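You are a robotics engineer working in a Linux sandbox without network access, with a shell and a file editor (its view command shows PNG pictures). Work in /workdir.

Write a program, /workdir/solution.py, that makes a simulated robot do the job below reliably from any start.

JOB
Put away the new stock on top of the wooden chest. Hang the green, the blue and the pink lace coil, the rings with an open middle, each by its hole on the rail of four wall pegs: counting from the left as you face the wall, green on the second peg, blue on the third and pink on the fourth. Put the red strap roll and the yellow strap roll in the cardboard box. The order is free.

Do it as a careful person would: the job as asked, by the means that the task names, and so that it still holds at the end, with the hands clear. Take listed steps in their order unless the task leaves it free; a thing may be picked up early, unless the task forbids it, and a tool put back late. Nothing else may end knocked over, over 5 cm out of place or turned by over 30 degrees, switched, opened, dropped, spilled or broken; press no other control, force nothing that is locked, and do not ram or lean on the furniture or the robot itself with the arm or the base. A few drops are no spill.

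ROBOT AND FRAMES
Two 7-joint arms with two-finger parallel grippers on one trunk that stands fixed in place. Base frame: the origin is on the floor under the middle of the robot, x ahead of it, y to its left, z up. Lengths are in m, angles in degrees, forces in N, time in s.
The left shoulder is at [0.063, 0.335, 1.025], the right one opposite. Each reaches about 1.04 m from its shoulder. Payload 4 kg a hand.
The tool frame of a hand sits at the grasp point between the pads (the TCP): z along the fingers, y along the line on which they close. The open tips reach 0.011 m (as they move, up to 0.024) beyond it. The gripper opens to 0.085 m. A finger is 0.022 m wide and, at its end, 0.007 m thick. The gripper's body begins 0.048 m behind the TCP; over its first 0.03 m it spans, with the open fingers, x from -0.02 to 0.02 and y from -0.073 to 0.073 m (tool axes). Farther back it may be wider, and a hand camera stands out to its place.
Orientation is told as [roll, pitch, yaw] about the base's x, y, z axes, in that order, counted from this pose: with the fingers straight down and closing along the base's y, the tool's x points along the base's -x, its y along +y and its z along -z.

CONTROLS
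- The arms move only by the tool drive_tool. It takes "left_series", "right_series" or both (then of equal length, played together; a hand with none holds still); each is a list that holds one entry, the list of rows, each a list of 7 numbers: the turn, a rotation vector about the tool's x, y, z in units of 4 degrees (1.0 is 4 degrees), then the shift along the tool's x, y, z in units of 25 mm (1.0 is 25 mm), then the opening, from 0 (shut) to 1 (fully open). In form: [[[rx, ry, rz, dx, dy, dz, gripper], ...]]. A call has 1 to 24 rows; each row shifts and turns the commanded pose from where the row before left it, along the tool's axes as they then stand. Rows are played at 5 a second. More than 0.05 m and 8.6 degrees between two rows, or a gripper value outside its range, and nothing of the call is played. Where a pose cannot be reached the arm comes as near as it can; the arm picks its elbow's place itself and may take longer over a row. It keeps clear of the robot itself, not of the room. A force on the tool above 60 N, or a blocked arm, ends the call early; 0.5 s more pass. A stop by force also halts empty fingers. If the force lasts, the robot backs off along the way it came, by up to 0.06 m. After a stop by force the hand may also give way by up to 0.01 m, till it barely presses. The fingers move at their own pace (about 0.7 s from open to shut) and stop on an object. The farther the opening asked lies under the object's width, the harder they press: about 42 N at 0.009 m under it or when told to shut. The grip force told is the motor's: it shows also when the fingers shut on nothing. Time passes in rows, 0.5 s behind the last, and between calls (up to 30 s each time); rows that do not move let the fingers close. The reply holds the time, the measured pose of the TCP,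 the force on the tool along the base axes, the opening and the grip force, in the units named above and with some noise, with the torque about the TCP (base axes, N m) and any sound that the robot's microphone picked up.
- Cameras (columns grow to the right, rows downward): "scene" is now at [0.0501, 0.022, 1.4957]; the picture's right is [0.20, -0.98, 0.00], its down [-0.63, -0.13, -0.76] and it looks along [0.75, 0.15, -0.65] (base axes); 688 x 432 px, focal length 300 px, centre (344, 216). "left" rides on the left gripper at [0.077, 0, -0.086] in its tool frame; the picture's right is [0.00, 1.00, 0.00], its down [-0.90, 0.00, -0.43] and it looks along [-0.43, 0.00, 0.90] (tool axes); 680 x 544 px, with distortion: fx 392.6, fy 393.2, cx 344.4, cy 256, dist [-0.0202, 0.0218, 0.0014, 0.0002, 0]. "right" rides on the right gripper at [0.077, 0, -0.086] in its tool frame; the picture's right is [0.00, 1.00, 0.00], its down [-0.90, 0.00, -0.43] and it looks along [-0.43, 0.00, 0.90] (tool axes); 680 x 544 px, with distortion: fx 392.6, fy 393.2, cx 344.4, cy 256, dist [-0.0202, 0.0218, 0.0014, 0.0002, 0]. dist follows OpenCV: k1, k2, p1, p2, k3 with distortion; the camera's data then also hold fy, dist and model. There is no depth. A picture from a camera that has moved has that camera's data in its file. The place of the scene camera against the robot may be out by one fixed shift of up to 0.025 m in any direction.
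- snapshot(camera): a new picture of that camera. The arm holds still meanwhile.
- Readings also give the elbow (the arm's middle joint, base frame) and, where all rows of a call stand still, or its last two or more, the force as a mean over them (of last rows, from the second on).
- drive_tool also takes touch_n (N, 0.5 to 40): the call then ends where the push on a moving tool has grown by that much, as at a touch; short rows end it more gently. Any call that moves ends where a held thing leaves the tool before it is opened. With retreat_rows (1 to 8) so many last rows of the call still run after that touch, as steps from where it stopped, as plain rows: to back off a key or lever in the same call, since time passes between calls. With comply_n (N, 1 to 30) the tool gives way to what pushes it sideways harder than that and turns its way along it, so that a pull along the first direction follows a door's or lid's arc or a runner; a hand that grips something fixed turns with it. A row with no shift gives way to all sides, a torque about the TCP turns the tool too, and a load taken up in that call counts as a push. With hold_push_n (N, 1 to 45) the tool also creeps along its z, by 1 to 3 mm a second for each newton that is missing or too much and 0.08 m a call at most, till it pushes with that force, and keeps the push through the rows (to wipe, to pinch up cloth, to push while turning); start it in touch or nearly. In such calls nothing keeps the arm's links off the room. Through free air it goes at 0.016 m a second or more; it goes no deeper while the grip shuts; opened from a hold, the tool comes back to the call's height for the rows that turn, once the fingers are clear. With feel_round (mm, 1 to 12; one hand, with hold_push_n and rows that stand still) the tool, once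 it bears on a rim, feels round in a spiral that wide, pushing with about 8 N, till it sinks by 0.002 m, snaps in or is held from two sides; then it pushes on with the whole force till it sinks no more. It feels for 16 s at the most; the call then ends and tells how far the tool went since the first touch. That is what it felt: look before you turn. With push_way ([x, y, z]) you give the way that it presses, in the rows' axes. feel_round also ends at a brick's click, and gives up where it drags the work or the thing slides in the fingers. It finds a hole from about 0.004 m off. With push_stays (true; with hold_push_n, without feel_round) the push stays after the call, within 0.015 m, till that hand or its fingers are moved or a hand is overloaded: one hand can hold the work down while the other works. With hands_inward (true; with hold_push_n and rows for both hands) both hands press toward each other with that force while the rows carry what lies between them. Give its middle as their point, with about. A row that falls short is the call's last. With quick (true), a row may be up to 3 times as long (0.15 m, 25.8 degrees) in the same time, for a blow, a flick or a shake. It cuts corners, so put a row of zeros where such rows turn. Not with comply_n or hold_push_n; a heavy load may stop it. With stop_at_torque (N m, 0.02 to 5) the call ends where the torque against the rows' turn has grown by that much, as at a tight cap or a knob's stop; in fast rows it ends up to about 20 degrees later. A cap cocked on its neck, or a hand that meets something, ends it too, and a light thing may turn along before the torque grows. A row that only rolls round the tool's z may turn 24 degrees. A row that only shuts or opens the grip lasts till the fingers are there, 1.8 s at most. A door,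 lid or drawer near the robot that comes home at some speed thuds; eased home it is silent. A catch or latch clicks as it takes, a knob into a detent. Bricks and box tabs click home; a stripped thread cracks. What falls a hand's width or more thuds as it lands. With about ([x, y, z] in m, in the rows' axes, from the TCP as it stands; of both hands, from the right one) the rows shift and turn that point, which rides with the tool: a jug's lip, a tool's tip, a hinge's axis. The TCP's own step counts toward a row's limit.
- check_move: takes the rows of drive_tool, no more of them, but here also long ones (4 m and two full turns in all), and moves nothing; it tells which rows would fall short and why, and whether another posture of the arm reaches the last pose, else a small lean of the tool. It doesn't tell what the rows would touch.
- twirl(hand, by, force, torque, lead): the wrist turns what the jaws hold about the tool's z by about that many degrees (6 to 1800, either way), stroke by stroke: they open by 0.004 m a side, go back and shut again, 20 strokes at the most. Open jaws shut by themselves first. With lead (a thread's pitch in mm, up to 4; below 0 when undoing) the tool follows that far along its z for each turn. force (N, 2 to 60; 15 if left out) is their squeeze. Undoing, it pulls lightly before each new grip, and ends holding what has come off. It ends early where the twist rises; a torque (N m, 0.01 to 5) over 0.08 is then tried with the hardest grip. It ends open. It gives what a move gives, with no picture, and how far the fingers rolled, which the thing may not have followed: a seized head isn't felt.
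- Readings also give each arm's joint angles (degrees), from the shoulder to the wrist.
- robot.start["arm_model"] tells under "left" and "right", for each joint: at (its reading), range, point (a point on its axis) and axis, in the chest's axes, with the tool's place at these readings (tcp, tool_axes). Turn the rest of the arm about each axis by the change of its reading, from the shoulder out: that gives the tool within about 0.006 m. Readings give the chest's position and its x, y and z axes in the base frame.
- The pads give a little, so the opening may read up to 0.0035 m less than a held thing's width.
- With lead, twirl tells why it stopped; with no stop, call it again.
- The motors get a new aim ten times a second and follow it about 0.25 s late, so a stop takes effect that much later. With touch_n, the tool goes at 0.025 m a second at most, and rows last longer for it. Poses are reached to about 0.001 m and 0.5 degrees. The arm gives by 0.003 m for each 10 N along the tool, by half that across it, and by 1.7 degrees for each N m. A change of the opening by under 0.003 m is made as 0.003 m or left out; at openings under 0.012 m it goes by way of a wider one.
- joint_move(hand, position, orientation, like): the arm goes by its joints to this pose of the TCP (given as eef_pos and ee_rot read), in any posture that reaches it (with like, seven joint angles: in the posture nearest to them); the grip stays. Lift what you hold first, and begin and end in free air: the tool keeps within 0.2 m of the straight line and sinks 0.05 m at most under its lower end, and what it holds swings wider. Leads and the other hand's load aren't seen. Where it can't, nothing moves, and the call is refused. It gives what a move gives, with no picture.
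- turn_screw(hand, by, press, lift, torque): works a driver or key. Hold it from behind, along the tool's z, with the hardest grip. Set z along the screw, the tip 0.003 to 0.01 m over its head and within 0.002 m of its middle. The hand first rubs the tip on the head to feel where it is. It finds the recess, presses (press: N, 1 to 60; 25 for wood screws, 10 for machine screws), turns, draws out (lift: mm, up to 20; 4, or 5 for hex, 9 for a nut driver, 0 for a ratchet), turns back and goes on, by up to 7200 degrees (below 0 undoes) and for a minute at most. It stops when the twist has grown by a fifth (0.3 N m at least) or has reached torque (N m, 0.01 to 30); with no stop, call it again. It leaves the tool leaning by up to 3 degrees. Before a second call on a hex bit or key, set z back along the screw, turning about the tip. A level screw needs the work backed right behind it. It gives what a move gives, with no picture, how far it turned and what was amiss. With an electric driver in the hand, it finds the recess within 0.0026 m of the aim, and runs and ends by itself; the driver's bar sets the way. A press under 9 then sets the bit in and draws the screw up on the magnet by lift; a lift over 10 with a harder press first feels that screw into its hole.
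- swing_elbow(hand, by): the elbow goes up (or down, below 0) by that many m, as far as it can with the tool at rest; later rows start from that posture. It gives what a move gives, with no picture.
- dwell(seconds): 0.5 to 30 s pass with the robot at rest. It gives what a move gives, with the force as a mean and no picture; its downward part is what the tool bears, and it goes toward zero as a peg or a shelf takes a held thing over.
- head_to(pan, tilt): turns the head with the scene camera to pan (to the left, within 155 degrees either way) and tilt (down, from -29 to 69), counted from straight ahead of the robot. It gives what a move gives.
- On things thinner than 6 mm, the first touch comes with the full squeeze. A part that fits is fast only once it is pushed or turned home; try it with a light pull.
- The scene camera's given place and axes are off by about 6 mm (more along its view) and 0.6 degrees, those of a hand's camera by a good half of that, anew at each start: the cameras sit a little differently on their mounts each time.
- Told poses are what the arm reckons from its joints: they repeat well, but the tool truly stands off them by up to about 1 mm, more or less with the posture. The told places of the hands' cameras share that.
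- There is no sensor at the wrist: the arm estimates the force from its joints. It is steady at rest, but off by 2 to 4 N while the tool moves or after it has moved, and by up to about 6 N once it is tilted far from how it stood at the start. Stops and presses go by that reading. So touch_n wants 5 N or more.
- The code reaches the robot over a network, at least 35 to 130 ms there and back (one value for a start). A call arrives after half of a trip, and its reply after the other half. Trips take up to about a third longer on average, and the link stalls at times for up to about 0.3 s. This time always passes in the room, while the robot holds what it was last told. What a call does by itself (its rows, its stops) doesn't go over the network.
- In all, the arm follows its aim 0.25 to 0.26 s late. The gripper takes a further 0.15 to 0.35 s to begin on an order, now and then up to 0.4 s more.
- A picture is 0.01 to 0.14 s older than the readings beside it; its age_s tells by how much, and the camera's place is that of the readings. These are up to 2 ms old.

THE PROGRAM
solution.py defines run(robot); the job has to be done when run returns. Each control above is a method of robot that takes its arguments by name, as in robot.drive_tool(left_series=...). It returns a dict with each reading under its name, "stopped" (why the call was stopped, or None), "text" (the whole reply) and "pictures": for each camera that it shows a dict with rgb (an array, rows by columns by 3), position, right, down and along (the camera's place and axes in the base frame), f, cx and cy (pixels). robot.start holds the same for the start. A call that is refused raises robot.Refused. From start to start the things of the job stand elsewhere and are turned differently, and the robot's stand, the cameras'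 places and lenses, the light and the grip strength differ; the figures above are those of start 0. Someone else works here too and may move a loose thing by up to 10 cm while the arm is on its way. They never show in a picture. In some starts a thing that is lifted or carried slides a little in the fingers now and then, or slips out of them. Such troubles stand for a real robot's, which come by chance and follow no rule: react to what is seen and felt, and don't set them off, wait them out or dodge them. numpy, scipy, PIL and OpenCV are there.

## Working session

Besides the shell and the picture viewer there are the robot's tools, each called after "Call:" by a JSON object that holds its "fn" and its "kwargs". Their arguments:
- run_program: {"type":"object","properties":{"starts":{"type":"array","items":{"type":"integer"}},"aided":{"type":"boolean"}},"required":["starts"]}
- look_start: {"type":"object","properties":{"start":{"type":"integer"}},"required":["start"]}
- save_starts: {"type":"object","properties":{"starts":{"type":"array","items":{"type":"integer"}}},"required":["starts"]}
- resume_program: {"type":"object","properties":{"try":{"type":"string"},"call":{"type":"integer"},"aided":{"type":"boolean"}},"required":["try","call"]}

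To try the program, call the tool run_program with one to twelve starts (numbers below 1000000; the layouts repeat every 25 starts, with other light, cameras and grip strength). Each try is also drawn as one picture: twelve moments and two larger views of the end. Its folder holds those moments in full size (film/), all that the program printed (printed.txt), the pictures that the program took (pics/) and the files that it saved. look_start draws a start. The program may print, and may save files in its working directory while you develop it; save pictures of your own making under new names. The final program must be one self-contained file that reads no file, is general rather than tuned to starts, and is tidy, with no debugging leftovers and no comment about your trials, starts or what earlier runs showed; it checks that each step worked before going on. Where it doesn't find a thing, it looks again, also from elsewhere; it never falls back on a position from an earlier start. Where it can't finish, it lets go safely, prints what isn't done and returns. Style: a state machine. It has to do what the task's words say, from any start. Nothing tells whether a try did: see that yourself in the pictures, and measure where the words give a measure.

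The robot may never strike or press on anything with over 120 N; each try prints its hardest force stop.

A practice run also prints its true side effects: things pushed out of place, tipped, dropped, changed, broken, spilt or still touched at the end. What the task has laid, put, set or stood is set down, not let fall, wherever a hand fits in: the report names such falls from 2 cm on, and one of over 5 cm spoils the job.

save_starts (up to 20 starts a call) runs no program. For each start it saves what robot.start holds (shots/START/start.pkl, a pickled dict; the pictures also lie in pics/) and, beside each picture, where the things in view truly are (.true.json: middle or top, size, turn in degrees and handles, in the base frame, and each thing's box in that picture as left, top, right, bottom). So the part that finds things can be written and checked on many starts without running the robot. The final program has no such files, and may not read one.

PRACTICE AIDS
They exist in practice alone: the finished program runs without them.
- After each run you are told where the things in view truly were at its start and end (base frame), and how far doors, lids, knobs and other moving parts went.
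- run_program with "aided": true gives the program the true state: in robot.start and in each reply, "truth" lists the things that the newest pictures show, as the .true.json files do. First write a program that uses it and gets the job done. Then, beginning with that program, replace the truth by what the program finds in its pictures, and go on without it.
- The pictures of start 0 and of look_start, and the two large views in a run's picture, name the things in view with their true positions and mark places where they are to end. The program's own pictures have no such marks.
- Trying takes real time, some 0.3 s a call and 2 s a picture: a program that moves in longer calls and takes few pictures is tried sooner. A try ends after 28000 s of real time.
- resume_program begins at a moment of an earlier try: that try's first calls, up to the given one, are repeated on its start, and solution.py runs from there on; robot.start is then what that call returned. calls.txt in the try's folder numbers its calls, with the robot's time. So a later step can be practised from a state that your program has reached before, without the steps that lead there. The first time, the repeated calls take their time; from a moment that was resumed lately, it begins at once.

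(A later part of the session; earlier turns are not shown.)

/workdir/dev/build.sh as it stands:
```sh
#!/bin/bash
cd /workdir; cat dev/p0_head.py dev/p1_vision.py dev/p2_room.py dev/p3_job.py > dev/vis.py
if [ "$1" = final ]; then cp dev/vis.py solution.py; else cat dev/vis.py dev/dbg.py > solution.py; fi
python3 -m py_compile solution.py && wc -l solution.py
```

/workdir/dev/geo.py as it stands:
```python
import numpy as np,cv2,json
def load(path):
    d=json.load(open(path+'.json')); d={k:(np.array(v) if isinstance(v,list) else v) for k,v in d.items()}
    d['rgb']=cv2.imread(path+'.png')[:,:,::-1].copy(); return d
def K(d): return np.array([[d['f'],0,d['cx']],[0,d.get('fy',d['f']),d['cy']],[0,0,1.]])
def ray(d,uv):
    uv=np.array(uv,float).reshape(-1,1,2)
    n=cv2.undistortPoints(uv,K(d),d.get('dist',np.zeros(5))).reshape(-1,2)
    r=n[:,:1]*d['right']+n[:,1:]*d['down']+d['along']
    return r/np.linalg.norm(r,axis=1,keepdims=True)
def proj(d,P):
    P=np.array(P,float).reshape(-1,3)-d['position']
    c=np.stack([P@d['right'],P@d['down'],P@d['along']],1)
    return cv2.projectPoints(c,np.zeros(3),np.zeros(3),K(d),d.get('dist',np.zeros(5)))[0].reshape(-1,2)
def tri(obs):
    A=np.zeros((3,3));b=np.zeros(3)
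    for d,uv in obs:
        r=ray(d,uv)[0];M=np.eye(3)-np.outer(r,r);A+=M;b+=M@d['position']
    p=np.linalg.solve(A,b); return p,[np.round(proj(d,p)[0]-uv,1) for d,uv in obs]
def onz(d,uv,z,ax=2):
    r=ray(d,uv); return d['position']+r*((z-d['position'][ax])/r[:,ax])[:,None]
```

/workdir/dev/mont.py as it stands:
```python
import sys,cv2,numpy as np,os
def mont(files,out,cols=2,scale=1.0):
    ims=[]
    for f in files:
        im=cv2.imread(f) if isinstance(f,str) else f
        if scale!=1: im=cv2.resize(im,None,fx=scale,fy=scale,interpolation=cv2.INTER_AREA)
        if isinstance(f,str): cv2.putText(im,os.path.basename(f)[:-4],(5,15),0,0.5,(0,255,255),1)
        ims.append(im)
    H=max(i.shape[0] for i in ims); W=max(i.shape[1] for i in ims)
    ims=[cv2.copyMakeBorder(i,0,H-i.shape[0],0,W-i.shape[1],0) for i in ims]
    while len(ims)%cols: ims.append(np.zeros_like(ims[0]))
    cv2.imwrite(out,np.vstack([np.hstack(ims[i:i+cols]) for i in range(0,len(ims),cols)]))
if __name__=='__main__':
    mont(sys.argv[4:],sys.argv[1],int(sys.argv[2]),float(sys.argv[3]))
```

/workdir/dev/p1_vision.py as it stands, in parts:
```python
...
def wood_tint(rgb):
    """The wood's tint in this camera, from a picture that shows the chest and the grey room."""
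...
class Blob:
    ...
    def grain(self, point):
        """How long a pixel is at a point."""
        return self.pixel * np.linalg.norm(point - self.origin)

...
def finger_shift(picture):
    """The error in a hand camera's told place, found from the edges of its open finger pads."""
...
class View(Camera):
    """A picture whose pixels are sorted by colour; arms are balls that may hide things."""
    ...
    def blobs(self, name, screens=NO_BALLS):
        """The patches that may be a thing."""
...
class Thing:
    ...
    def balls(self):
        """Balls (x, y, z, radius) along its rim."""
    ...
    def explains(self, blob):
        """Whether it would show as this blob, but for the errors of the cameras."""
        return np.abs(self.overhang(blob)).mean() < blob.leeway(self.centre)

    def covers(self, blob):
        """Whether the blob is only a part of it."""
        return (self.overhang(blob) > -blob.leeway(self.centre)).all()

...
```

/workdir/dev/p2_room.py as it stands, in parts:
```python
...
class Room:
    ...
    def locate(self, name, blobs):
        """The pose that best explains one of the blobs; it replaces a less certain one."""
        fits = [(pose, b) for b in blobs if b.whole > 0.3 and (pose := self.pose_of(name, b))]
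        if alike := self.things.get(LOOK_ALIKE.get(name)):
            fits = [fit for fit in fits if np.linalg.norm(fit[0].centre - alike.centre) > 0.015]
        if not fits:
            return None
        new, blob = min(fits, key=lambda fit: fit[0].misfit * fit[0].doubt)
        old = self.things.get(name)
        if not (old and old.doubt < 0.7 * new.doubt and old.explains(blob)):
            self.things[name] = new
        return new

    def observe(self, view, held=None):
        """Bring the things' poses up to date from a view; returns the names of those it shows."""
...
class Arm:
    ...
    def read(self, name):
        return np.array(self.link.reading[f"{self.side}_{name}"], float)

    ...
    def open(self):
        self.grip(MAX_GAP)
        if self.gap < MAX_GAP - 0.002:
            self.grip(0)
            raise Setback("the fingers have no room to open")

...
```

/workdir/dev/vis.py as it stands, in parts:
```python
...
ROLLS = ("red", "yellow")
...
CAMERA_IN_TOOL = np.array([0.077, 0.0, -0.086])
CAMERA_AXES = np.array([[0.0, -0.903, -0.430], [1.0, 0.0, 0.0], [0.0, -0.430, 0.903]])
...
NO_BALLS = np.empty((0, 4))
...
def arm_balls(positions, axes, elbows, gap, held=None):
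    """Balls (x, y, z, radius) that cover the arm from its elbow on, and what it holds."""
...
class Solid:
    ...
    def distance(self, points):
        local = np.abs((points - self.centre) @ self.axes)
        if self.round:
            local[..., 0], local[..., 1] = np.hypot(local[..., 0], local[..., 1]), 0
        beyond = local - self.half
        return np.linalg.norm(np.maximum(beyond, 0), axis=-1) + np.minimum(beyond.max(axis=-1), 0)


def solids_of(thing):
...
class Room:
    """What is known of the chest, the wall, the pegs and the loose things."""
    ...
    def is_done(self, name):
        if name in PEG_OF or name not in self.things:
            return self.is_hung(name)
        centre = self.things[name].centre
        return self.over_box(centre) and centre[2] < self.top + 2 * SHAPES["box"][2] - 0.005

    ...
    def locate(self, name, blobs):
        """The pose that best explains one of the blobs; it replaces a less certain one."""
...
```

View /tmp/m.png

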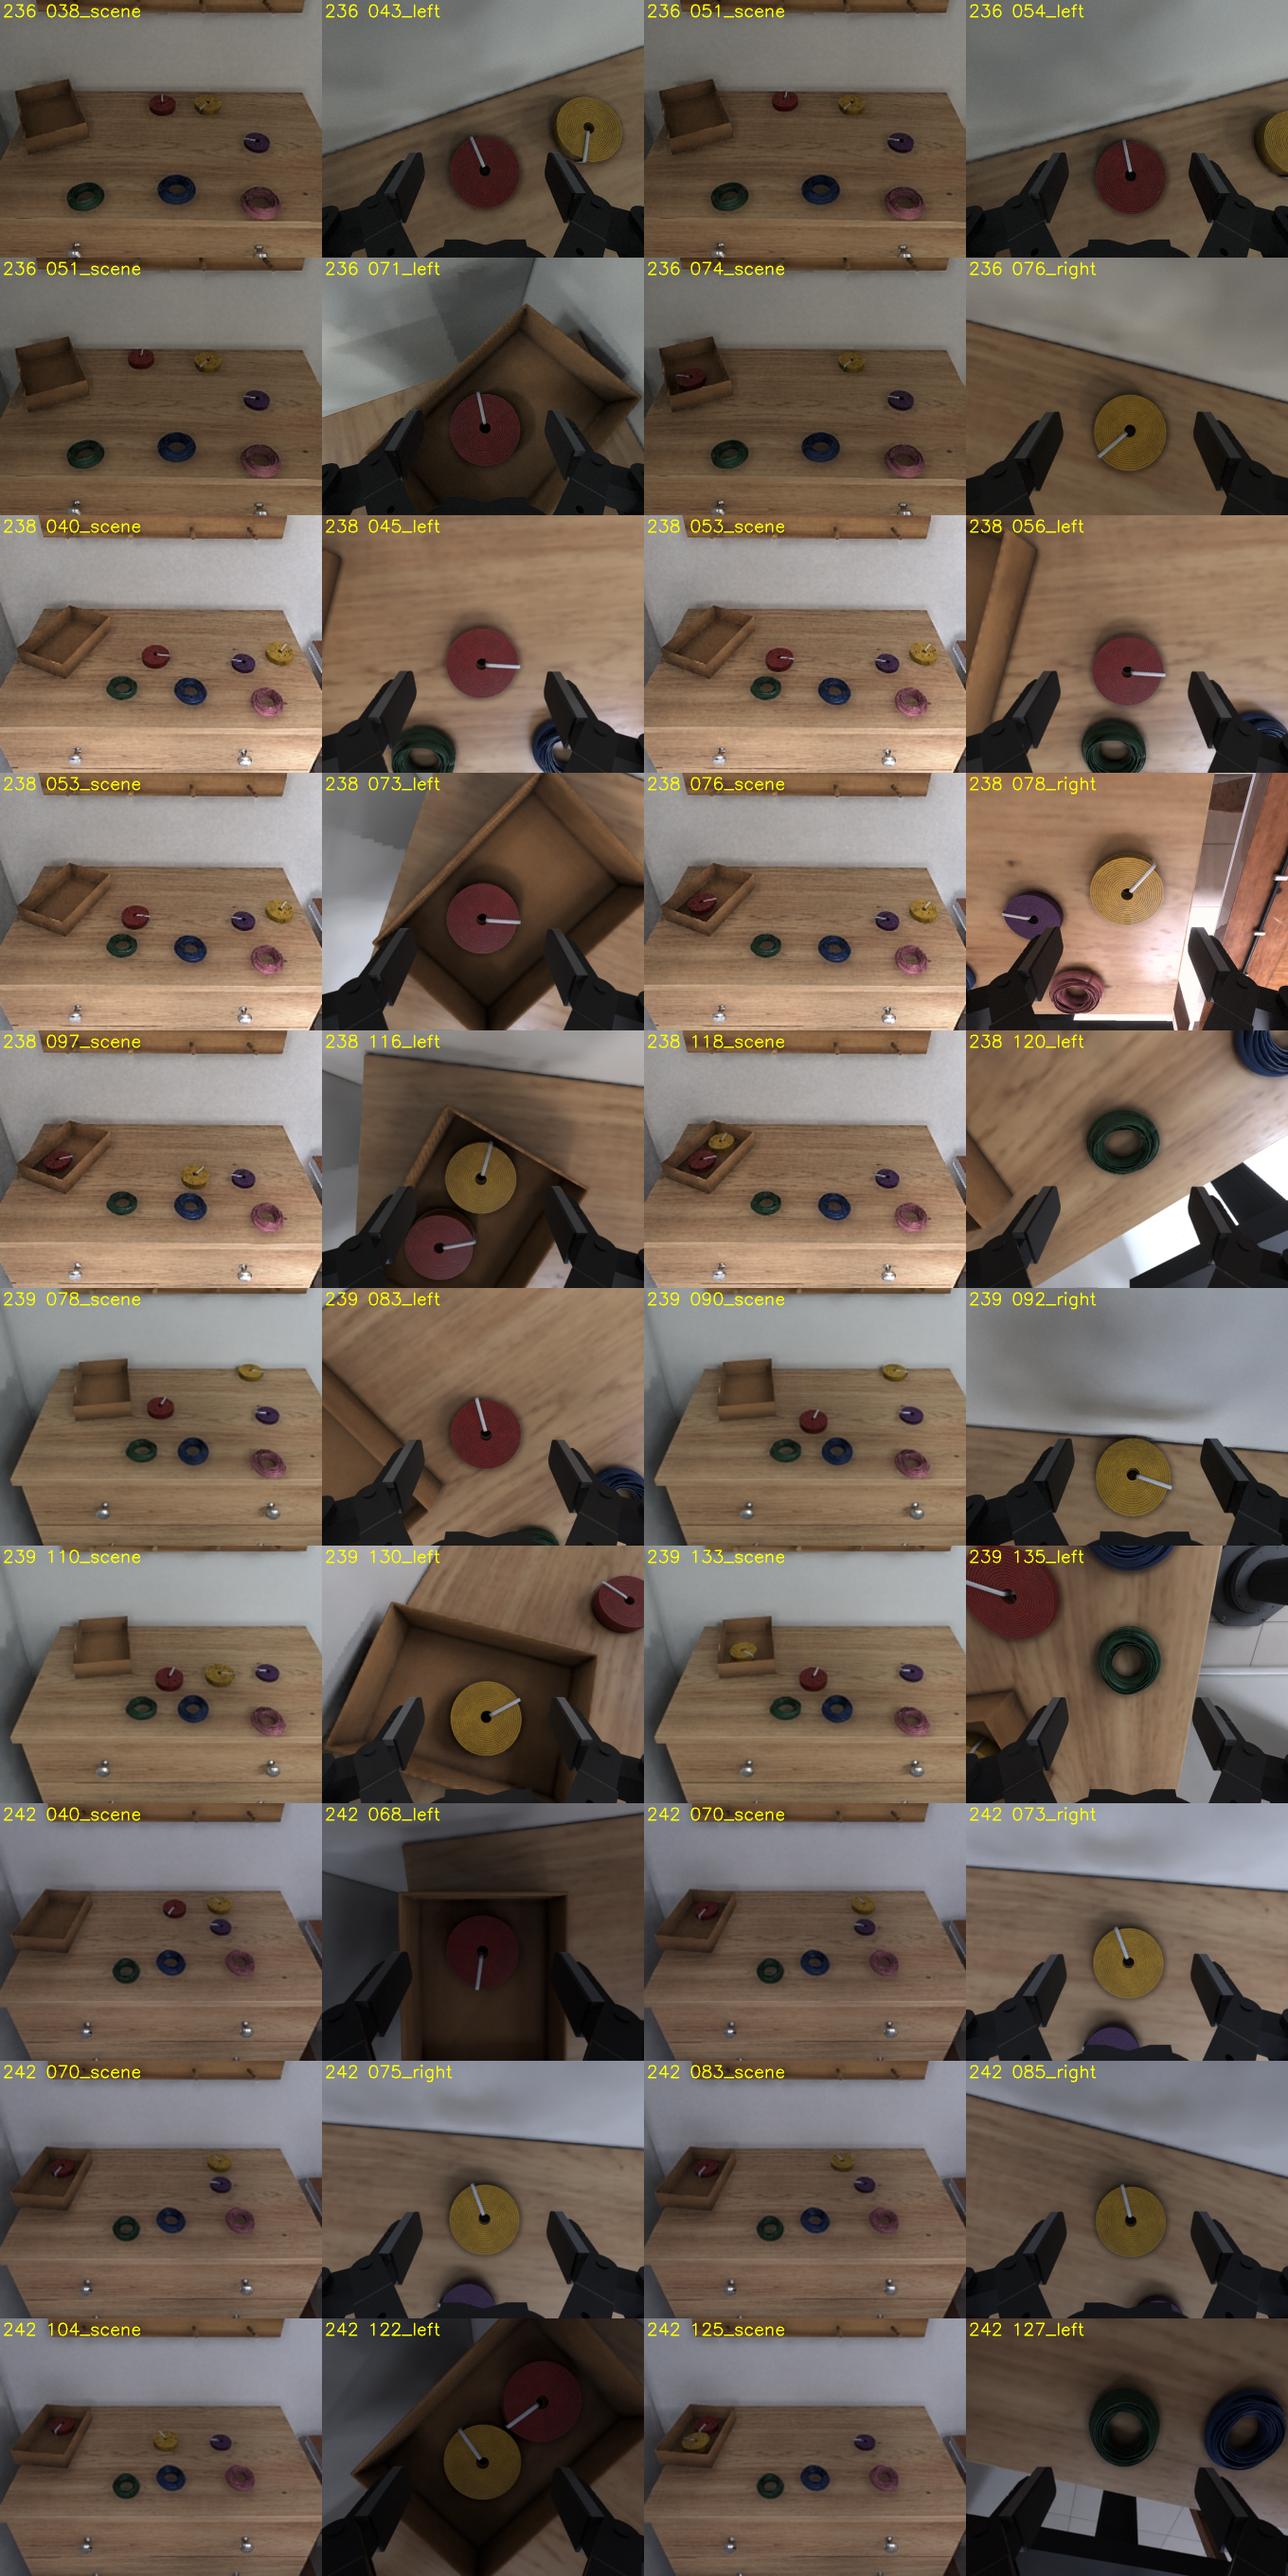

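```bash
cd /workdir; cat > dev/t_sliver.py <<'EOF'
# every hand picture in which a known thing is partly hidden: is the good estimate displaced?
import sys,glob,json,cv2,numpy as np,pickle; sys.path.insert(0,'/workdir/dev')
import geo; from vis import *
np.set_printoptions(precision=3,suppress=True)
out=[]
for run in sys.argv[2:]:
    fs=sorted(glob.glob(f'{run}/pics/*.png'))[3:]
    cam=[f[:-4].split('_')[-1] for f in fs]; cal={}
    for f,c in zip(fs,cam):
        if c not in cal and c!='scene': p=geo.load(f[:-4]); cal[c]=finger_shift(p),wood_tint(p['rgb'])
    good={}; room=Room(np.array([0.9,0.01,1.15]),0.86); room.over_chest=lambda *a,**k:True
    room.clearance=lambda balls,solids:(np.min([balls[...,2]-0.86+0.012]+[s.distance(balls[...,:3]) for s in solids],axis=0)-balls[...,3]).min(axis=-1)
    room.solids=lambda but=None:[s for n,t in room.things.items() if n!=but for s in solids_of(t)]
    for f,c in zip(fs,cam):
        if c=='scene': continue
        pic=geo.load(f[:-4])
        if pic['position'][2]>1.13 or pic['along'][2]>-0.8: continue
        v=View(pic,*cal[c],NO_BALLS)
        axes=np.column_stack([pic[k] for k in ('right','down','along')])@CAMERA_AXES.T
        pos=pic['position']-axes@CAMERA_IN_TOOL
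        big=[n for n in ROLLS if v.cores[n].sum()+(v.cores['pink'].sum() if n=='red' else 0)>38000]
        if big and pos[2]<0.92: continue
        v.arms=arm_balls(pos,axes,pos-0.6*axes[:,2],0.074 if big else 0.085)
        room.locate('box',v.blobs('box'))
        rim=room.things['box'].balls() if 'box' in room.things else NO_BALLS
        for n in big: good.pop(n,None); room.things.pop(n,None)
        for n in ROLLS:
            if n in big: continue
            if n in good: room.things[n]=good[n]
            new=room.locate(n,v.blobs(n,rim))
            if not new: continue
            b=new.blobs[0]; old=good.get(n)
            if old and room.is_done(n) and big:
                share=b.area*b.grain(new.centre)**2/(np.pi*0.0375**2)
                print(run[-12:],f[-13:-4],n,'off %4.1f'%(np.linalg.norm(new.centre-old.centre)*1e3),'misfit %.1f doubt %.1f whole %.2f share %.2f'%(new.misfit*1e3,new.doubt*1e3,b.whole,share),'explains',old.explains(b),'covers',old.covers(b),'REPLACED' if room.things[n] is new else '',flush=True)
            if not big and b.whole>0.9 and new.misfit<0.001: good[n]=new
EOF
(python3 dev/t_sliver.py x runs/036_* runs/040_* > /tmp/s1.txt 2>&1 &) ; python3 dev/t_sliver.py x runs/041_* runs/042_* > /tmp/s2.txt 2>&1; sleep 20; cat /tmp/s1.txt /tmp/s2.txt
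```

```text
036_start200 090_right red off  4.0 misfit 1.7 doubt 12.7 whole 0.38 share 1.31 explains True covers True 
036_start200 /110_left red off  2.9 misfit 0.9 doubt 10.3 whole 0.33 share 0.42 explains True covers True 
036_start203 /109_left red off  0.6 misfit 0.5 doubt 4.0 whole 0.92 share 1.23 explains True covers True REPLACED
036_start205 077_right red off  5.3 misfit 1.3 doubt 12.1 whole 0.42 share 1.18 explains True covers True 
036_start205 /098_left red off  1.8 misfit 0.6 doubt 3.9 whole 1.00 share 1.32 explains True covers True REPLACED
036_start209 /083_left red off 17.2 misfit 3.4 doubt 17.3 whole 0.35 share 0.18 explains False covers True REPLACED
036_start211 091_right red off  2.8 misfit 1.5 doubt 13.6 whole 0.40 share 1.37 explains True covers True 
040_start213 /103_left red off  1.9 misfit 0.5 doubt 3.7 whole 1.00 share 1.19 explains True covers True REPLACED
040_start220 078_right red off  7.0 misfit 1.4 doubt 15.0 whole 0.31 share 1.20 explains True covers True 
040_start221 119_right red off  6.5 misfit 1.2 doubt 9.5 whole 0.48 share 0.82 explains True covers True 
040_start222 082_right red off  7.1 misfit 1.2 doubt 9.1 whole 0.52 share 0.74 explains False covers True REPLACED
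041_start230 076_right red off  4.5 misfit 1.1 doubt 12.3 whole 0.40 share 1.30 explains True covers True 
041_start230 /109_left red off  0.7 misfit 0.7 doubt 4.2 whole 1.00 share 1.09 explains True covers True REPLACED
041_start232 076_right red off  2.9 misfit 0.9 doubt 9.6 whole 0.54 share 1.63 explains True covers True 
041_start233 /102_left red off  6.8 misfit 1.4 doubt 7.6 whole 0.52 share 0.41 explains False covers True REPLACED
042_start240 /097_left red off  9.0 misfit 3.4 doubt 15.9 whole 0.38 share 0.36 explains False covers True REPLACED
042_start240 /099_left red off 32.3 misfit 2.3 doubt 15.5 whole 0.54 share 0.22 explains False covers True REPLACED
042_start242 /115_left red off  2.2 misfit 0.6 doubt 3.7 whole 1.00 share 1.19 explains True covers True REPLACED
042_start245 096_right red off  5.8 misfit 1.5 doubt 14.4 whole 0.33 share 1.18 explains True covers True 
```

```bash
cd /workdir; mkdir -p dev/old/v11 && cp dev/p*.py solution.py dev/old/v11/
python3 - <<'EOF'
p='dev/p2_room.py'; s=open(p).read()
old='''        old = self.things.get(name)
        if not (old and old.doubt < 0.7 * new.doubt and old.explains(blob)):
            self.things[name] = new
        return new
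'''
new='''        old = self.things.get(name)
        borne_out = old and (old.explains(blob) or old.covers(blob))
        if not (borne_out and old.doubt < 0.7 * new.doubt):
            self.things[name] = new
        return new
'''
assert s.count(old)==1
open(p,'w').write(s.replace(old,new))
EOF
dev/build.sh final; awk 'length>100' solution.py; python3 dev/t_sliver.py x runs/036_start209 runs/040_start222 runs/041_start233 runs/042_start240; sed -n 150,400p dev/p0_head.py
```

```text
1700 solution.py
036_start209 /083_left red off 17.2 misfit 3.4 doubt 17.3 whole 0.35 share 0.18 explains False covers True 
040_start222 082_right red off  7.1 misfit 1.2 doubt 9.1 whole 0.52 share 0.74 explains False covers True 
041_start233 /102_left red off  6.8 misfit 1.4 doubt 7.6 whole 0.52 share 0.41 explains False covers True 
042_start240 /097_left red off  9.0 misfit 3.4 doubt 15.9 whole 0.38 share 0.36 explains False covers True 
042_start240 /099_left red off 32.3 misfit 2.3 doubt 15.5 whole 0.54 share 0.22 explains False covers True 
def turn_between(axes_a, axes_b):
    """The rotation vectors that lead from the first axes to the second, in the first."""
    return Rotation.from_matrix(np.swapaxes(axes_a, -1, -2) @ axes_b).as_rotvec(degrees=True)


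def angle_between(axes_a, axes_b):
    return np.linalg.norm(turn_between(axes_a, axes_b), axis=-1)


def bearing(v):
    return np.degrees(np.arctan2(v[..., 1], v[..., 0]))


def grid(*ranges):
    """Every combination of the values, one to a row."""
    return np.array(list(itertools.product(*ranges)), float)


def compass(count):
    """Level unit vectors, evenly spread."""
    return turn("z", np.arange(count) * 360 / count)[:, :, 0]


def on_plane(origin, rays, point, normal=UP):
    """Where rays from an origin meet a plane."""
    return origin + rays * ((point - origin) @ normal / (rays @ normal))[..., None]


def crossing(origins, rays, within):
    """The point where most of the rays meet, or None if no two of them do."""
    origins, rays = np.array(origins), np.array(rays)
    while len(rays) >= 2:
        across = np.eye(3) - rays[:, :, None] * rays[:, None, :]
        pull = np.einsum("nij,nj->i", across, origins)
        point = np.linalg.lstsq(across.sum(axis=0), pull, rcond=None)[0]
        misses = np.linalg.norm(np.cross(point - origins, rays), axis=1)
        if misses.max() < within:
            return point
        origins, rays = (np.delete(v, misses.argmax(), axis=0) for v in (origins, rays))
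    return None


def tip_reach(gap):
    """How far the fingertips stand beyond the TCP: they swing forward as they close."""
    return np.sqrt(0.0575**2 - (gap / 2 - 0.0055) ** 2) - 0.033


def within_limits(joints):
    return ((joints > JOINT_LOW) & (joints < JOINT_HIGH)).all(axis=-1)


def joints_for(side, positions, axes):
    """The elbow-up postures for tool poses; NaN where the arm can't take the pose."""
    sign = SIDES[side]
    span = positions - HAND * axes[..., 2] - SHOULDER * [1, sign, 1]
    length = np.linalg.norm(span, axis=-1)
    cosine = (length**2 - UPPER_ARM**2 - FOREARM**2) / (2 * UPPER_ARM * FOREARM)
    bend = np.arccos(np.clip(cosine, -1, 1))
    sag = np.arctan2(FOREARM * np.sin(bend), UPPER_ARM + FOREARM * np.cos(bend))
    lift, bend = np.degrees(np.arccos(span[..., 2] / length) - sag), np.degrees(bend)
    forearm = turn("z", bearing(span)) @ turn("y", lift + bend)
    wrist = np.swapaxes(forearm, -1, -2) @ axes @ np.diag([-1.0, -1.0, 1.0])
    twist = (bearing(wrist[..., 2]) + 90) % 180 - 90
    wrist = turn("z", -twist) @ wrist
    pitch = np.degrees(np.arctan2(wrist[..., 0, 2], wrist[..., 2, 2]))
    roll = np.degrees(np.arctan2(wrist[..., 1, 0], wrist[..., 1, 1]))
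    joints = [-sign * bearing(span), lift, 0 * lift, bend, sign * twist, pitch, sign * roll]
    joints = np.stack(joints, axis=-1)
    return np.where(within_limits(joints)[..., None], joints, np.nan)


def pose_for(side, joints):
    """The tool's position and axes, and the elbow's position, in these postures."""
    sign = SIDES[side]
    q = np.moveaxis(joints, -1, 0)
    upper = turn("z", -sign * q[0]) @ turn("y", q[1])
    fore = upper @ turn("z", sign * q[2]) @ turn("y", q[3])
    hand = fore @ turn("z", sign * q[4]) @ turn("y", q[5]) @ turn("z", sign * q[6])
    elbow = SHOULDER * [1, sign, 1] + UPPER_ARM * upper[..., 2]
    position = elbow + FOREARM * fore[..., 2] + HAND * hand[..., 2]
    return position, hand @ np.diag([-1.0, -1.0, 1.0]), elbow


def straight_path(side, start, goal, count):
    """Postures in which the tool goes straight while the wrist's joints turn evenly."""
    joints = np.linspace(start, goal, count)
    line = np.linspace(*pose_for(side, joints[[0, -1]])[0], count)
    nudges = np.eye(7)[[0, 1, 3]]
    for _ in range(6):
        positions = pose_for(side, joints)[0]
        slopes = pose_for(side, joints[:, None] + nudges)[0] - positions[:, None]
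        stiffness = slopes @ np.swapaxes(slopes, 1, 2) + 0.002**2 * np.eye(3)
        pull = slopes @ (line - positions)[..., None]
        joints += np.linalg.solve(stiffness, pull)[..., 0] @ nudges
    return joints


def elbows_along(side, joints, positions, axes):
    """Where the elbow goes when the tool takes these poses with the least motion of the joints."""
    elbows = []
    for position, goal in zip(positions, axes):
        for _ in range(3):
            places, frames, nudged = pose_for(side, joints + np.eye(8, 7, -1))
            errors = np.column_stack([position - places, np.radians(turn_between(frames, goal))])
            joints = joints + np.linalg.lstsq((errors[0] - errors[1:]).T, errors[0], rcond=0.005)[0]
        elbows.append(nudged[0])
    return np.array(elbows)


def arm_balls(positions, axes, elbows, gap, held=None):
    """Balls (x, y, z, radius) that cover the arm from its elbow on, and what it holds."""
    finger = FINGER_BALLS + [0, gap / 2, tip_reach(gap), 0]
    parts = [HAND_BALLS, finger, finger * [1, -1, 1, 1], held.balls() if held else NO_BALLS]
    balls = np.concatenate(parts)
    centres = positions[..., None, :] + balls[:, :3] @ np.swapaxes(axes, -1, -2)
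    forearm = np.linspace(elbows, positions - HAND * axes[..., 2], 5, endpoint=False, axis=-2)
    centres = np.concatenate([centres, forearm], axis=-2)
    radii = np.append(balls[:, 3], FOREARM_RADII)
    return np.insert(centres, 3, radii, axis=-1)
```

Call:
{"fn": "run_program", "kwargs": {"starts": [240,248,249,250,251,252,253,254,255,256,257,258]}}

```text
start 240: the program ran to its end; ended at 270 s after 129 calls; force stops 0; side effects: none; picture: runs/043_start240/film.png
truly, at the start (base frame, m): lace coil middle [0.514, -0.022, 0.871], turned -22.0 degrees; third coil peg top [0.835, -0.07, 1.162], turned -90.0 degrees; lace coil middle [0.52, 0.121, 0.871], turned 11.0 degrees; second coil peg top [0.835, 0.09, 1.162], turned -90.0 degrees; lace coil middle [0.5, -0.251, 0.871], turned 175.0 degrees; fourth coil peg top [0.835, -0.23, 1.162], turned -90.0 degrees; wide strap roll middle [0.816, 0.029, 0.869], turned -69.0 degrees; order box middle [0.734, 0.288, 0.885], turned -139.0 degrees; wide strap roll middle [0.655, -0.052, 0.869], turned -160.0 degrees
truly, at the end (base frame, m): lace coil middle [0.836, -0.07, 1.143], turned 143.0 degrees; third coil peg top [0.835, -0.07, 1.162], turned -90.0 degrees; lace coil middle [0.827, 0.09, 1.144], turned 43.0 degrees; second coil peg top [0.835, 0.09, 1.162], turned -90.0 degrees; lace coil middle [0.835, -0.231, 1.144], turned 87.0 degrees; fourth coil peg top [0.835, -0.23, 1.162], turned -90.0 degrees; wide strap roll middle [0.711, 0.252, 0.873], turned -133.0 degrees; order box middle [0.734, 0.288, 0.885], turned -139.0 degrees; wide strap roll middle [0.781, 0.313, 0.873], turned -154.0 degrees; narrow strap roll middle [0.668, -0.21, 0.866], turned 78.0 degrees
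truly, parts that move: top stock chest drawer slides from 0 (shut) to 343 (open) mm: 0 at the start, 0 to 0 on the way, 0 at the end; second stock chest drawer slides from 0 (shut) to 343 (open) mm: 0 at the start, 0 to 0 on the way, 0 at the end

start 248: the program ran to its end; ended at 278 s after 128 calls; force stops 0; side effects: none; picture: runs/043_start248/film.png
truly, at the start (base frame, m): lace coil middle [0.53, -0.036, 0.871], turned 115.0 degrees; third coil peg top [0.835, -0.07, 1.162], turned -90.0 degrees; lace coil middle [0.524, 0.207, 0.871], turned -35.0 degrees; second coil peg top [0.835, 0.09, 1.162], turned -90.0 degrees; lace coil middle [0.539, -0.203, 0.871], turned 105.0 degrees; fourth coil peg top [0.835, -0.23, 1.162], turned -90.0 degrees; wide strap roll middle [0.668, 0.113, 0.869], turned 156.0 degrees; order box middle [0.762, 0.329, 0.885], turned -13.0 degrees; wide strap roll middle [0.663, -0.005, 0.869], turned 29.0 degrees
truly, at the end (base frame, m): lace coil middle [0.83, -0.07, 1.146], turned -34.0 degrees; third coil peg top [0.835, -0.07, 1.162], turned -90.0 degrees; lace coil middle [0.826, 0.09, 1.144], turned 15.0 degrees; second coil peg top [0.835, 0.09, 1.162], turned -90.0 degrees; lace coil middle [0.835, -0.231, 1.144], turned 47.0 degrees; fourth coil peg top [0.835, -0.23, 1.162], turned -90.0 degrees; wide strap roll middle [0.736, 0.348, 0.873], turned -163.0 degrees; order box middle [0.762, 0.329, 0.885], turned -13.0 degrees; wide strap roll middle [0.809, 0.306, 0.873], turned -4.0 degrees
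truly, parts that move: top stock chest drawer slides from 0 (shut) to 343 (open) mm: 0 at the start, 0 to 0 on the way, 0 at the end; second stock chest drawer slides from 0 (shut) to 343 (open) mm: 0 at the start, 0 to 0 on the way, 0 at the end

start 249: the program ran to its end; ended at 288 s after 126 calls; force stops 0; side effects: none; picture: runs/043_start249/film.png
truly, at the start (base frame, m): lace coil middle [0.489, -0.023, 0.871], turned 127.0 degrees; third coil peg top [0.835, -0.12, 1.162], turned -90.0 degrees; lace coil middle [0.532, 0.122, 0.871], turned -149.0 degrees; second coil peg top [0.835, 0.04, 1.162], turned -90.0 degrees; lace coil middle [0.512, -0.174, 0.871], turned 136.0 degrees; fourth coil peg top [0.835, -0.28, 1.162], turned -90.0 degrees; wide strap roll middle [0.833, -0.009, 0.869], turned -103.0 degrees; order box middle [0.687, 0.291, 0.885], turned -167.0 degrees; wide strap roll middle [0.683, -0.109, 0.869], turned -55.0 degrees
truly, at the end (base frame, m): lace coil middle [0.83, -0.12, 1.146], turned 155.0 degrees; third coil peg top [0.835, -0.12, 1.162], turned -90.0 degrees; lace coil middle [0.833, 0.04, 1.146], turned -80.0 degrees; second coil peg top [0.835, 0.04, 1.162], turned -90.0 degrees; lace coil middle [0.835, -0.281, 1.143], turned 22.0 degrees; fourth coil peg top [0.835, -0.28, 1.162], turned -90.0 degrees; wide strap roll middle [0.643, 0.27, 0.873], turned 150.0 degrees; order box middle [0.687, 0.291, 0.885], turned -167.0 degrees; wide strap roll middle [0.74, 0.291, 0.873], turned -78.0 degrees
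truly, parts that move: top stock chest drawer slides from 0 (shut) to 343 (open) mm: 0 at the start, 0 to 0 on the way, 0 at the end; second stock chest drawer slides from 0 (shut) to 343 (open) mm: 0 at the start, 0 to 0 on the way, 0 at the end

start 250: the program ran to its end; ended at 353 s after 170 calls; force stops 0; side effects: none; picture: runs/043_start250/film.png
truly, at the start (base frame, m): lace coil middle [0.66, -0.05, 0.871], turned -99.0 degrees; third coil peg top [0.935, -0.12, 1.162], turned -90.0 degrees; lace coil middle [0.582, 0.129, 0.871], turned -87.0 degrees; second coil peg top [0.935, 0.04, 1.162], turned -90.0 degrees; lace coil middle [0.591, -0.234, 0.871], turned 8.0 degrees; fourth coil peg top [0.935, -0.28, 1.162], turned -90.0 degrees; wide strap roll middle [0.902, 0.023, 0.869], turned 165.0 degrees; order box middle [0.773, 0.263, 0.885], turned 64.0 degrees; wide strap roll middle [0.924, -0.106, 0.869], turned 122.0 degrees
truly, at the end (base frame, m): lace coil middle [0.932, -0.122, 1.146], turned -84.0 degrees; third coil peg top [0.935, -0.12, 1.162], turned -90.0 degrees; lace coil middle [0.93, 0.04, 1.143], turned 18.0 degrees; second coil peg top [0.935, 0.04, 1.162], turned -90.0 degrees; lace coil middle [0.933, -0.28, 1.143], turned 28.0 degrees; fourth coil peg top [0.935, -0.28, 1.162], turned -90.0 degrees; wide strap roll middle [0.778, 0.216, 0.873], turned 130.0 degrees; order box middle [0.773, 0.263, 0.885], turned 64.0 degrees; wide strap roll middle [0.807, 0.304, 0.873], turned 155.0 degrees; small spray bottle middle [0.1, -0.6, 0.872], turned 0.0 degrees
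truly, parts that move: top stock chest drawer slides from 0 (shut) to 343 (open) mm: 0 at the start, 0 to 0 on the way, 0 at the end; second stock chest drawer slides from 0 (shut) to 343 (open) mm: 0 at the start, 0 to 0 on the way, 0 at the end
GRASP: stopped in row 4 (left hand): the held thing left the tool; the commanded pose is now the measured one
HANG: the blue one is not between the fingers as it should be

start 251: the program ran to its end; ended at 309 s after 137 calls; force stops 0; side effects: none; picture: runs/043_start251/film.png
truly, at the start (base frame, m): lace coil middle [0.513, 0.051, 0.871], turned -13.0 degrees; third coil peg top [0.835, -0.07, 1.162], turned -90.0 degrees; lace coil middle [0.493, 0.204, 0.871], turned 1.0 degrees; second coil peg top [0.835, 0.09, 1.162], turned -90.0 degrees; lace coil middle [0.541, -0.149, 0.871], turned 62.0 degrees; wide strap roll middle [0.831, 0.169, 0.869], turned 162.0 degrees; order box middle [0.603, 0.345, 0.885], turned -7.0 degrees; wide strap roll middle [0.854, -0.081, 0.869], turned -32.0 degrees
truly, at the end (base frame, m): lace coil middle [0.827, -0.069, 1.144], turned 73.0 degrees; third coil peg top [0.835, -0.07, 1.162], turned -90.0 degrees; lace coil middle [0.826, 0.09, 1.144], turned 23.0 degrees; second coil peg top [0.835, 0.09, 1.162], turned -90.0 degrees; lace coil middle [0.828, -0.23, 1.144], turned 14.0 degrees; fourth coil peg top [0.835, -0.23, 1.162], turned -90.0 degrees; wide strap roll middle [0.564, 0.363, 0.873], turned -54.0 degrees; order box middle [0.603, 0.345, 0.885], turned -7.0 degrees; wide strap roll middle [0.657, 0.362, 0.873], turned 45.0 degrees
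truly, parts that move: top stock chest drawer slides from 0 (shut) to 343 (open) mm: 0 at the start, 0 to 0 on the way, 0 at the end; second stock chest drawer slides from 0 (shut) to 343 (open) mm: 0 at the start, 0 to 0 on the way, 0 at the end
BOX: stopped in row 4 (left hand): the held thing left the tool; the commanded pose is now the measured one

start 252: the program ran to its end; ended at 276 s after 130 calls; force stops 0; side effects: none; picture: runs/043_start252/film.png
truly, at the start (base frame, m): lace coil middle [0.594, -0.057, 0.871], turned -117.0 degrees; third coil peg top [0.885, -0.07, 1.162], turned -90.0 degrees; lace coil middle [0.563, 0.1, 0.871], turned -145.0 degrees; second coil peg top [0.885, 0.09, 1.162], turned -90.0 degrees; lace coil middle [0.576, -0.194, 0.871], turned 172.0 degrees; fourth coil peg top [0.885, -0.23, 1.162], turned -90.0 degrees; wide strap roll middle [0.772, -0.102, 0.869], turned 154.0 degrees; order box middle [0.776, 0.26, 0.885], turned -179.0 degrees; wide strap roll middle [0.857, 0.063, 0.869], turned -41.0 degrees
truly, at the end (base frame, m): lace coil middle [0.879, -0.07, 1.146], turned -33.0 degrees; third coil peg top [0.885, -0.07, 1.162], turned -90.0 degrees; lace coil middle [0.877, 0.09, 1.146], turned 75.0 degrees; second coil peg top [0.885, 0.09, 1.162], turned -90.0 degrees; lace coil middle [0.881, -0.231, 1.144], turned 24.0 degrees; fourth coil peg top [0.885, -0.23, 1.162], turned -90.0 degrees; wide strap roll middle [0.754, 0.284, 0.873], turned -126.0 degrees; order box middle [0.776, 0.26, 0.885], turned -179.0 degrees; wide strap roll middle [0.827, 0.235, 0.873], turned -81.0 degrees; small spray bottle middle [0.05, -0.55, 0.872], turned 0.0 degrees; narrow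 strap roll middle [0.692, -0.21, 0.866], turned 78.0 degrees
truly, parts that move: top stock chest drawer slides from 0 (shut) to 343 (open) mm: 0 at the start, 0 to 0 on the way, 0 at the end; second stock chest drawer slides from 0 (shut) to 343 (open) mm: 0 at the start, 0 to 0 on the way, 0 at the end

start 253: the program ran to its end; ended at 307 s after 140 calls; force stops 0; side effects: none; picture: runs/043_start253/film.png
truly, at the start (base frame, m): lace coil middle [0.626, 0.009, 0.871], turned -75.0 degrees; third coil peg top [0.935, -0.07, 1.162], turned -90.0 degrees; lace coil middle [0.643, 0.137, 0.871], turned 178.0 degrees; second coil peg top [0.935, 0.09, 1.162], turned -90.0 degrees; lace coil middle [0.629, -0.107, 0.871], turned 90.0 degrees; fourth coil peg top [0.935, -0.23, 1.162], turned -90.0 degrees; wide strap roll middle [0.824, 0.2, 0.869], turned 24.0 degrees; order box middle [0.84, 0.347, 0.885], turned 0.0 degrees; wide strap roll middle [0.915, -0.175, 0.869], turned 146.0 degrees
truly, at the end (base frame, m): lace coil middle [0.931, -0.07, 1.145], turned -61.0 degrees; third coil peg top [0.935, -0.07, 1.162], turned -90.0 degrees; lace coil middle [0.933, 0.09, 1.145], turned 51.0 degrees; second coil peg top [0.935, 0.09, 1.162], turned -90.0 degrees; lace coil middle [0.933, -0.23, 1.143], turned 43.0 degrees; fourth coil peg top [0.935, -0.23, 1.162], turned -90.0 degrees; wide strap roll middle [0.802, 0.358, 0.873], turned 24.0 degrees; order box middle [0.84, 0.347, 0.885], turned 0.0 degrees; wide strap roll middle [0.882, 0.335, 0.873], turned 156.0 degrees; small spray bottle middle [0.1, -0.55, 0.872], turned 0.0 degrees
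truly, parts that move: top stock chest drawer slides from 0 (shut) to 343 (open) mm: 0 at the start, 0 to 0 on the way, 0 at the end; second stock chest drawer slides from 0 (shut) to 343 (open) mm: 0 at the start, 0 to 0 on the way, 0 at the end

start 254: the program ran to its end; ended at 256 s after 124 calls; force stops 0; side effects: none; picture: runs/043_start254/film.png
truly, at the start (base frame, m): lace coil middle [0.511, -0.103, 0.871], turned 96.0 degrees; third coil peg top [0.835, -0.07, 1.162], turned -90.0 degrees; lace coil middle [0.501, 0.153, 0.871], turned 171.0 degrees; second coil peg top [0.835, 0.09, 1.162], turned -90.0 degrees; lace coil middle [0.494, -0.211, 0.871], turned 162.0 degrees; fourth coil peg top [0.835, -0.23, 1.162], turned -90.0 degrees; wide strap roll middle [0.753, 0.043, 0.869], turned -40.0 degrees; order box middle [0.733, 0.269, 0.885], turned 178.0 degrees; wide strap roll middle [0.763, -0.107, 0.869], turned 131.0 degrees
truly, at the end (base frame, m): lace coil middle [0.835, -0.069, 1.143], turned 117.0 degrees; third coil peg top [0.835, -0.07, 1.162], turned -90.0 degrees; lace coil middle [0.832, 0.088, 1.146], turned -79.0 degrees; second coil peg top [0.835, 0.09, 1.162], turned -90.0 degrees; lace coil middle [0.844, -0.231, 1.142], turned 42.0 degrees; fourth coil peg top [0.835, -0.23, 1.162], turned -90.0 degrees; wide strap roll middle [0.694, 0.257, 0.873], turned -68.0 degrees; order box middle [0.733, 0.269, 0.885], turned 178.0 degrees; wide strap roll middle [0.783, 0.255, 0.873], turned 106.0 degrees; narrow strap roll middle [0.675, -0.21, 0.866], turned 78.0 degrees
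truly, parts that move: top stock chest drawer slides from 0 (shut) to 343 (open) mm: 0 at the start, 0 to 0 on the way, 0 at the end; second stock chest drawer slides from 0 (shut) to 343 (open) mm: 0 at the start, 0 to 0 on the way, 0 at the end

start 255: the program ran to its end; ended at 330 s after 149 calls; force stops 0; side effects: none; picture: runs/043_start255/film.png
truly, at the start (base frame, m): lace coil middle [0.608, -0.063, 0.871], turned 24.0 degrees; third coil peg top [0.885, -0.07, 1.162], turned -90.0 degrees; lace coil middle [0.569, 0.11, 0.871], turned 173.0 degrees; second coil peg top [0.885, 0.09, 1.162], turned -90.0 degrees; lace coil middle [0.579, -0.212, 0.871], turned 146.0 degrees; fourth coil peg top [0.885, -0.23, 1.162], turned -90.0 degrees; wide strap roll middle [0.851, 0.061, 0.869], turned -21.0 degrees; order box middle [0.773, 0.282, 0.885], turned 141.0 degrees; wide strap roll middle [0.89, -0.054, 0.869], turned 43.0 degrees
truly, at the end (base frame, m): lace coil middle [0.878, -0.069, 1.144], turned 48.0 degrees; third coil peg top [0.885, -0.07, 1.162], turned -90.0 degrees; lace coil middle [0.88, 0.09, 1.145], turned 12.0 degrees; second coil peg top [0.885, 0.09, 1.162], turned -90.0 degrees; lace coil middle [0.885, -0.231, 1.143], turned -3.0 degrees; fourth coil peg top [0.885, -0.23, 1.162], turned -90.0 degrees; wide strap roll middle [0.819, 0.26, 0.873], turned -4.0 degrees; order box middle [0.773, 0.282, 0.885], turned 142.0 degrees; wide strap roll middle [0.752, 0.316, 0.873], turned 50.0 degrees; small spray bottle middle [0.05, -0.55, 0.872], turned 0.0 degrees
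truly, parts that move: top stock chest drawer slides from 0 (shut) to 343 (open) mm: 0 at the start, 0 to 0 on the way, 0 at the end; second stock chest drawer slides from 0 (shut) to 343 (open) mm: 0 at the start, 0 to 0 on the way, 0 at the end
GRASP: the fingers met something on the way down

start 256: the program ran to its end; ended at 347 s after 154 calls; force stops 0; side effects: none; picture: runs/043_start256/film.png
truly, at the start (base frame, m): lace coil middle [0.55, -0.055, 0.871], turned 180.0 degrees; third coil peg top [0.885, -0.12, 1.162], turned -90.0 degrees; lace coil middle [0.551, 0.047, 0.871], turned 36.0 degrees; second coil peg top [0.885, 0.04, 1.162], turned -90.0 degrees; lace coil middle [0.54, -0.222, 0.871], turned 104.0 degrees; fourth coil peg top [0.885, -0.28, 1.162], turned -90.0 degrees; wide strap roll middle [0.657, -0.142, 0.869], turned -69.0 degrees; order box middle [0.626, 0.262, 0.885], turned 47.0 degrees; wide strap roll middle [0.868, -0.254, 0.869], turned -155.0 degrees
truly, at the end (base frame, m): lace coil middle [0.876, -0.12, 1.146], turned -42.0 degrees; third coil peg top [0.885, -0.12, 1.162], turned -90.0 degrees; lace coil middle [0.874, 0.04, 1.144], turned 17.0 degrees; second coil peg top [0.885, 0.04, 1.162], turned -90.0 degrees; lace coil middle [0.879, -0.281, 1.144], turned -4.0 degrees; fourth coil peg top [0.885, -0.28, 1.162], turned -90.0 degrees; wide strap roll middle [0.607, 0.221, 0.873], turned -125.0 degrees; order box middle [0.626, 0.262, 0.885], turned 47.0 degrees; wide strap roll middle [0.67, 0.289, 0.873], turned -118.0 degrees; narrow strap roll middle [0.688, -0.26, 0.866], turned 78.0 degrees
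truly, parts that move: top stock chest drawer slides from 0 (shut) to 343 (open) mm: 0 at the start, 0 to 0 on the way, 0 at the end; second stock chest drawer slides from 0 (shut) to 343 (open) mm: 0 at the start, 0 to 0 on the way, 0 at the end; bench power switch turns from -14 (shut) to 14 (open) degrees: -14 at the start, -14 to -14 on the way, -14 at the end
GRASP: the red one is not between the fingers as it should be

start 257: the program ran to its end; ended at 313 s after 140 calls; force stops 0; side effects: none; picture: runs/043_start257/film.png
truly, at the start (base frame, m): lace coil middle [0.584, -0.084, 0.871], turned 54.0 degrees; third coil peg top [0.885, -0.07, 1.162], turned -90.0 degrees; lace coil middle [0.557, 0.132, 0.871], turned -84.0 degrees; second coil peg top [0.885, 0.09, 1.162], turned -90.0 degrees; lace coil middle [0.605, -0.265, 0.871], turned 57.0 degrees; fourth coil peg top [0.885, -0.23, 1.162], turned -90.0 degrees; wide strap roll middle [0.715, 0.079, 0.869], turned 42.0 degrees; order box middle [0.732, 0.312, 0.885], turned -87.0 degrees; wide strap roll middle [0.881, -0.082, 0.869], turned 87.0 degrees
truly, at the end (base frame, m): lace coil middle [0.879, -0.069, 1.143], turned 88.0 degrees; third coil peg top [0.885, -0.07, 1.162], turned -90.0 degrees; lace coil middle [0.876, 0.09, 1.144], turned 29.0 degrees; second coil peg top [0.885, 0.09, 1.162], turned -90.0 degrees; lace coil middle [0.878, -0.23, 1.144], turned 17.0 degrees; fourth coil peg top [0.885, -0.23, 1.162], turned -90.0 degrees; wide strap roll middle [0.724, 0.27, 0.873], turned 15.0 degrees; order box middle [0.732, 0.312, 0.885], turned -87.0 degrees; wide strap roll middle [0.755, 0.353, 0.873], turned 134.0 degrees; small spray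 bottle middle [0.05, -0.55, 0.872], turned 0.0 degrees
truly, parts that move: top stock chest drawer slides from 0 (shut) to 343 (open) mm: 0 at the start, 0 to 0 on the way, 0 at the end; second stock chest drawer slides from 0 (shut) to 343 (open) mm: 0 at the start, 0 to 0 on the way, 0 at the end

start 258: the program ran to its end; ended at 317 s after 152 calls; force stops 0; side effects: none; picture: runs/043_start258/film.png
truly, at the start (base frame, m): lace coil middle [0.529, -0.048, 0.871], turned 117.0 degrees; third coil peg top [0.835, -0.12, 1.162], turned -90.0 degrees; lace coil middle [0.532, 0.082, 0.871], turned -151.0 degrees; second coil peg top [0.835, 0.04, 1.162], turned -90.0 degrees; lace coil middle [0.515, -0.203, 0.871], turned -158.0 degrees; fourth coil peg top [0.835, -0.28, 1.162], turned -90.0 degrees; wide strap roll middle [0.788, -0.019, 0.869], turned 159.0 degrees; order box middle [0.776, 0.135, 0.885], turned -171.0 degrees; wide strap roll middle [0.837, -0.328, 0.869], turned -131.0 degrees
truly, at the end (base frame, m): lace coil middle [0.834, -0.12, 1.145], turned 5.0 degrees; third coil peg top [0.835, -0.12, 1.162], turned -90.0 degrees; lace coil middle [0.832, 0.04, 1.145], turned 94.0 degrees; second coil peg top [0.835, 0.04, 1.162], turned -90.0 degrees; lace coil middle [0.835, -0.281, 1.144], turned 95.0 degrees; fourth coil peg top [0.835, -0.28, 1.162], turned -90.0 degrees; wide strap roll middle [0.741, 0.114, 0.873], turned 167.0 degrees; order box middle [0.777, 0.135, 0.885], turned -171.0 degrees; wide strap roll middle [0.812, 0.153, 0.873], turned -91.0 degrees; narrow strap roll middle [0.638, -0.26, 0.866], turned 78.0 degrees
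truly, parts that move: top stock chest drawer slides from 0 (shut) to 343 (open) mm: 0 at the start, 0 to 0 on the way, 0 at the end; second stock chest drawer slides from 0 (shut) to 343 (open) mm: 0 at the start, 0 to 0 on the way, 0 at the end; bench power switch turns from -14 (shut) to 14 (open) degrees: -14 at the start, -14 to -14 on the way, -14 at the end
GRASP: the red one has moved
GRASP: stopped in row 4 (right hand): the held thing left the tool; the commanded pose is now the measured one
```

```bash
cd /workdir; cat > dev/t_end.py <<'EOF'
import sys,glob,cv2; sys.path.insert(0,'/workdir/dev')
from mont import mont
ims=[]
for run in sys.argv[1:]:
    f=sorted(glob.glob(f'{run}/pics/*_scene.png'))[-1]
    im=cv2.resize(cv2.imread(f)[120:340,190:500],(620,440),interpolation=cv2.INTER_CUBIC)
    im=cv2.convertScaleAbs(im,alpha=150/im.mean())
    cv2.putText(im,run[-3:],(5,35),0,1.2,(0,0,0),2); ims.append(im)
mont(ims,'/tmp/m.png',4,0.65)
EOF
python3 dev/t_end.py runs/043_*; ls runs/043_start250/pics | grep png | tr '\n' ' '
```

```text
000_left.png 000_right.png 000_scene.png 004_left.png 009_right.png 013_scene.png 016_left.png 018_left.png 022_right.png 025_right.png 027_right.png 038_scene.png 041_left.png 043_left.png 046_left.png 053_left.png 054_scene.png 061_left.png 064_scene.png 067_right.png 069_right.png 072_right.png 077_right.png 086_scene.png 088_left.png 091_left.png 093_left.png 100_scene.png 102_left.png 104_left.png 107_left.png 111_left.png 118_left.png 121_scene.png 123_left.png 125_left.png 128_left.png 134_left.png 136_left.png 143_scene.png 145_right.png 147_right.png 149_right.png 156_right.png 161_scene.png 163_right.png 165_right.png 167_right.png 173_right.png 175_right.png 183_scene.png 185_right.png 187_right.png 189_right.png 194_right.png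 196_right.png 203_scene.png 
```

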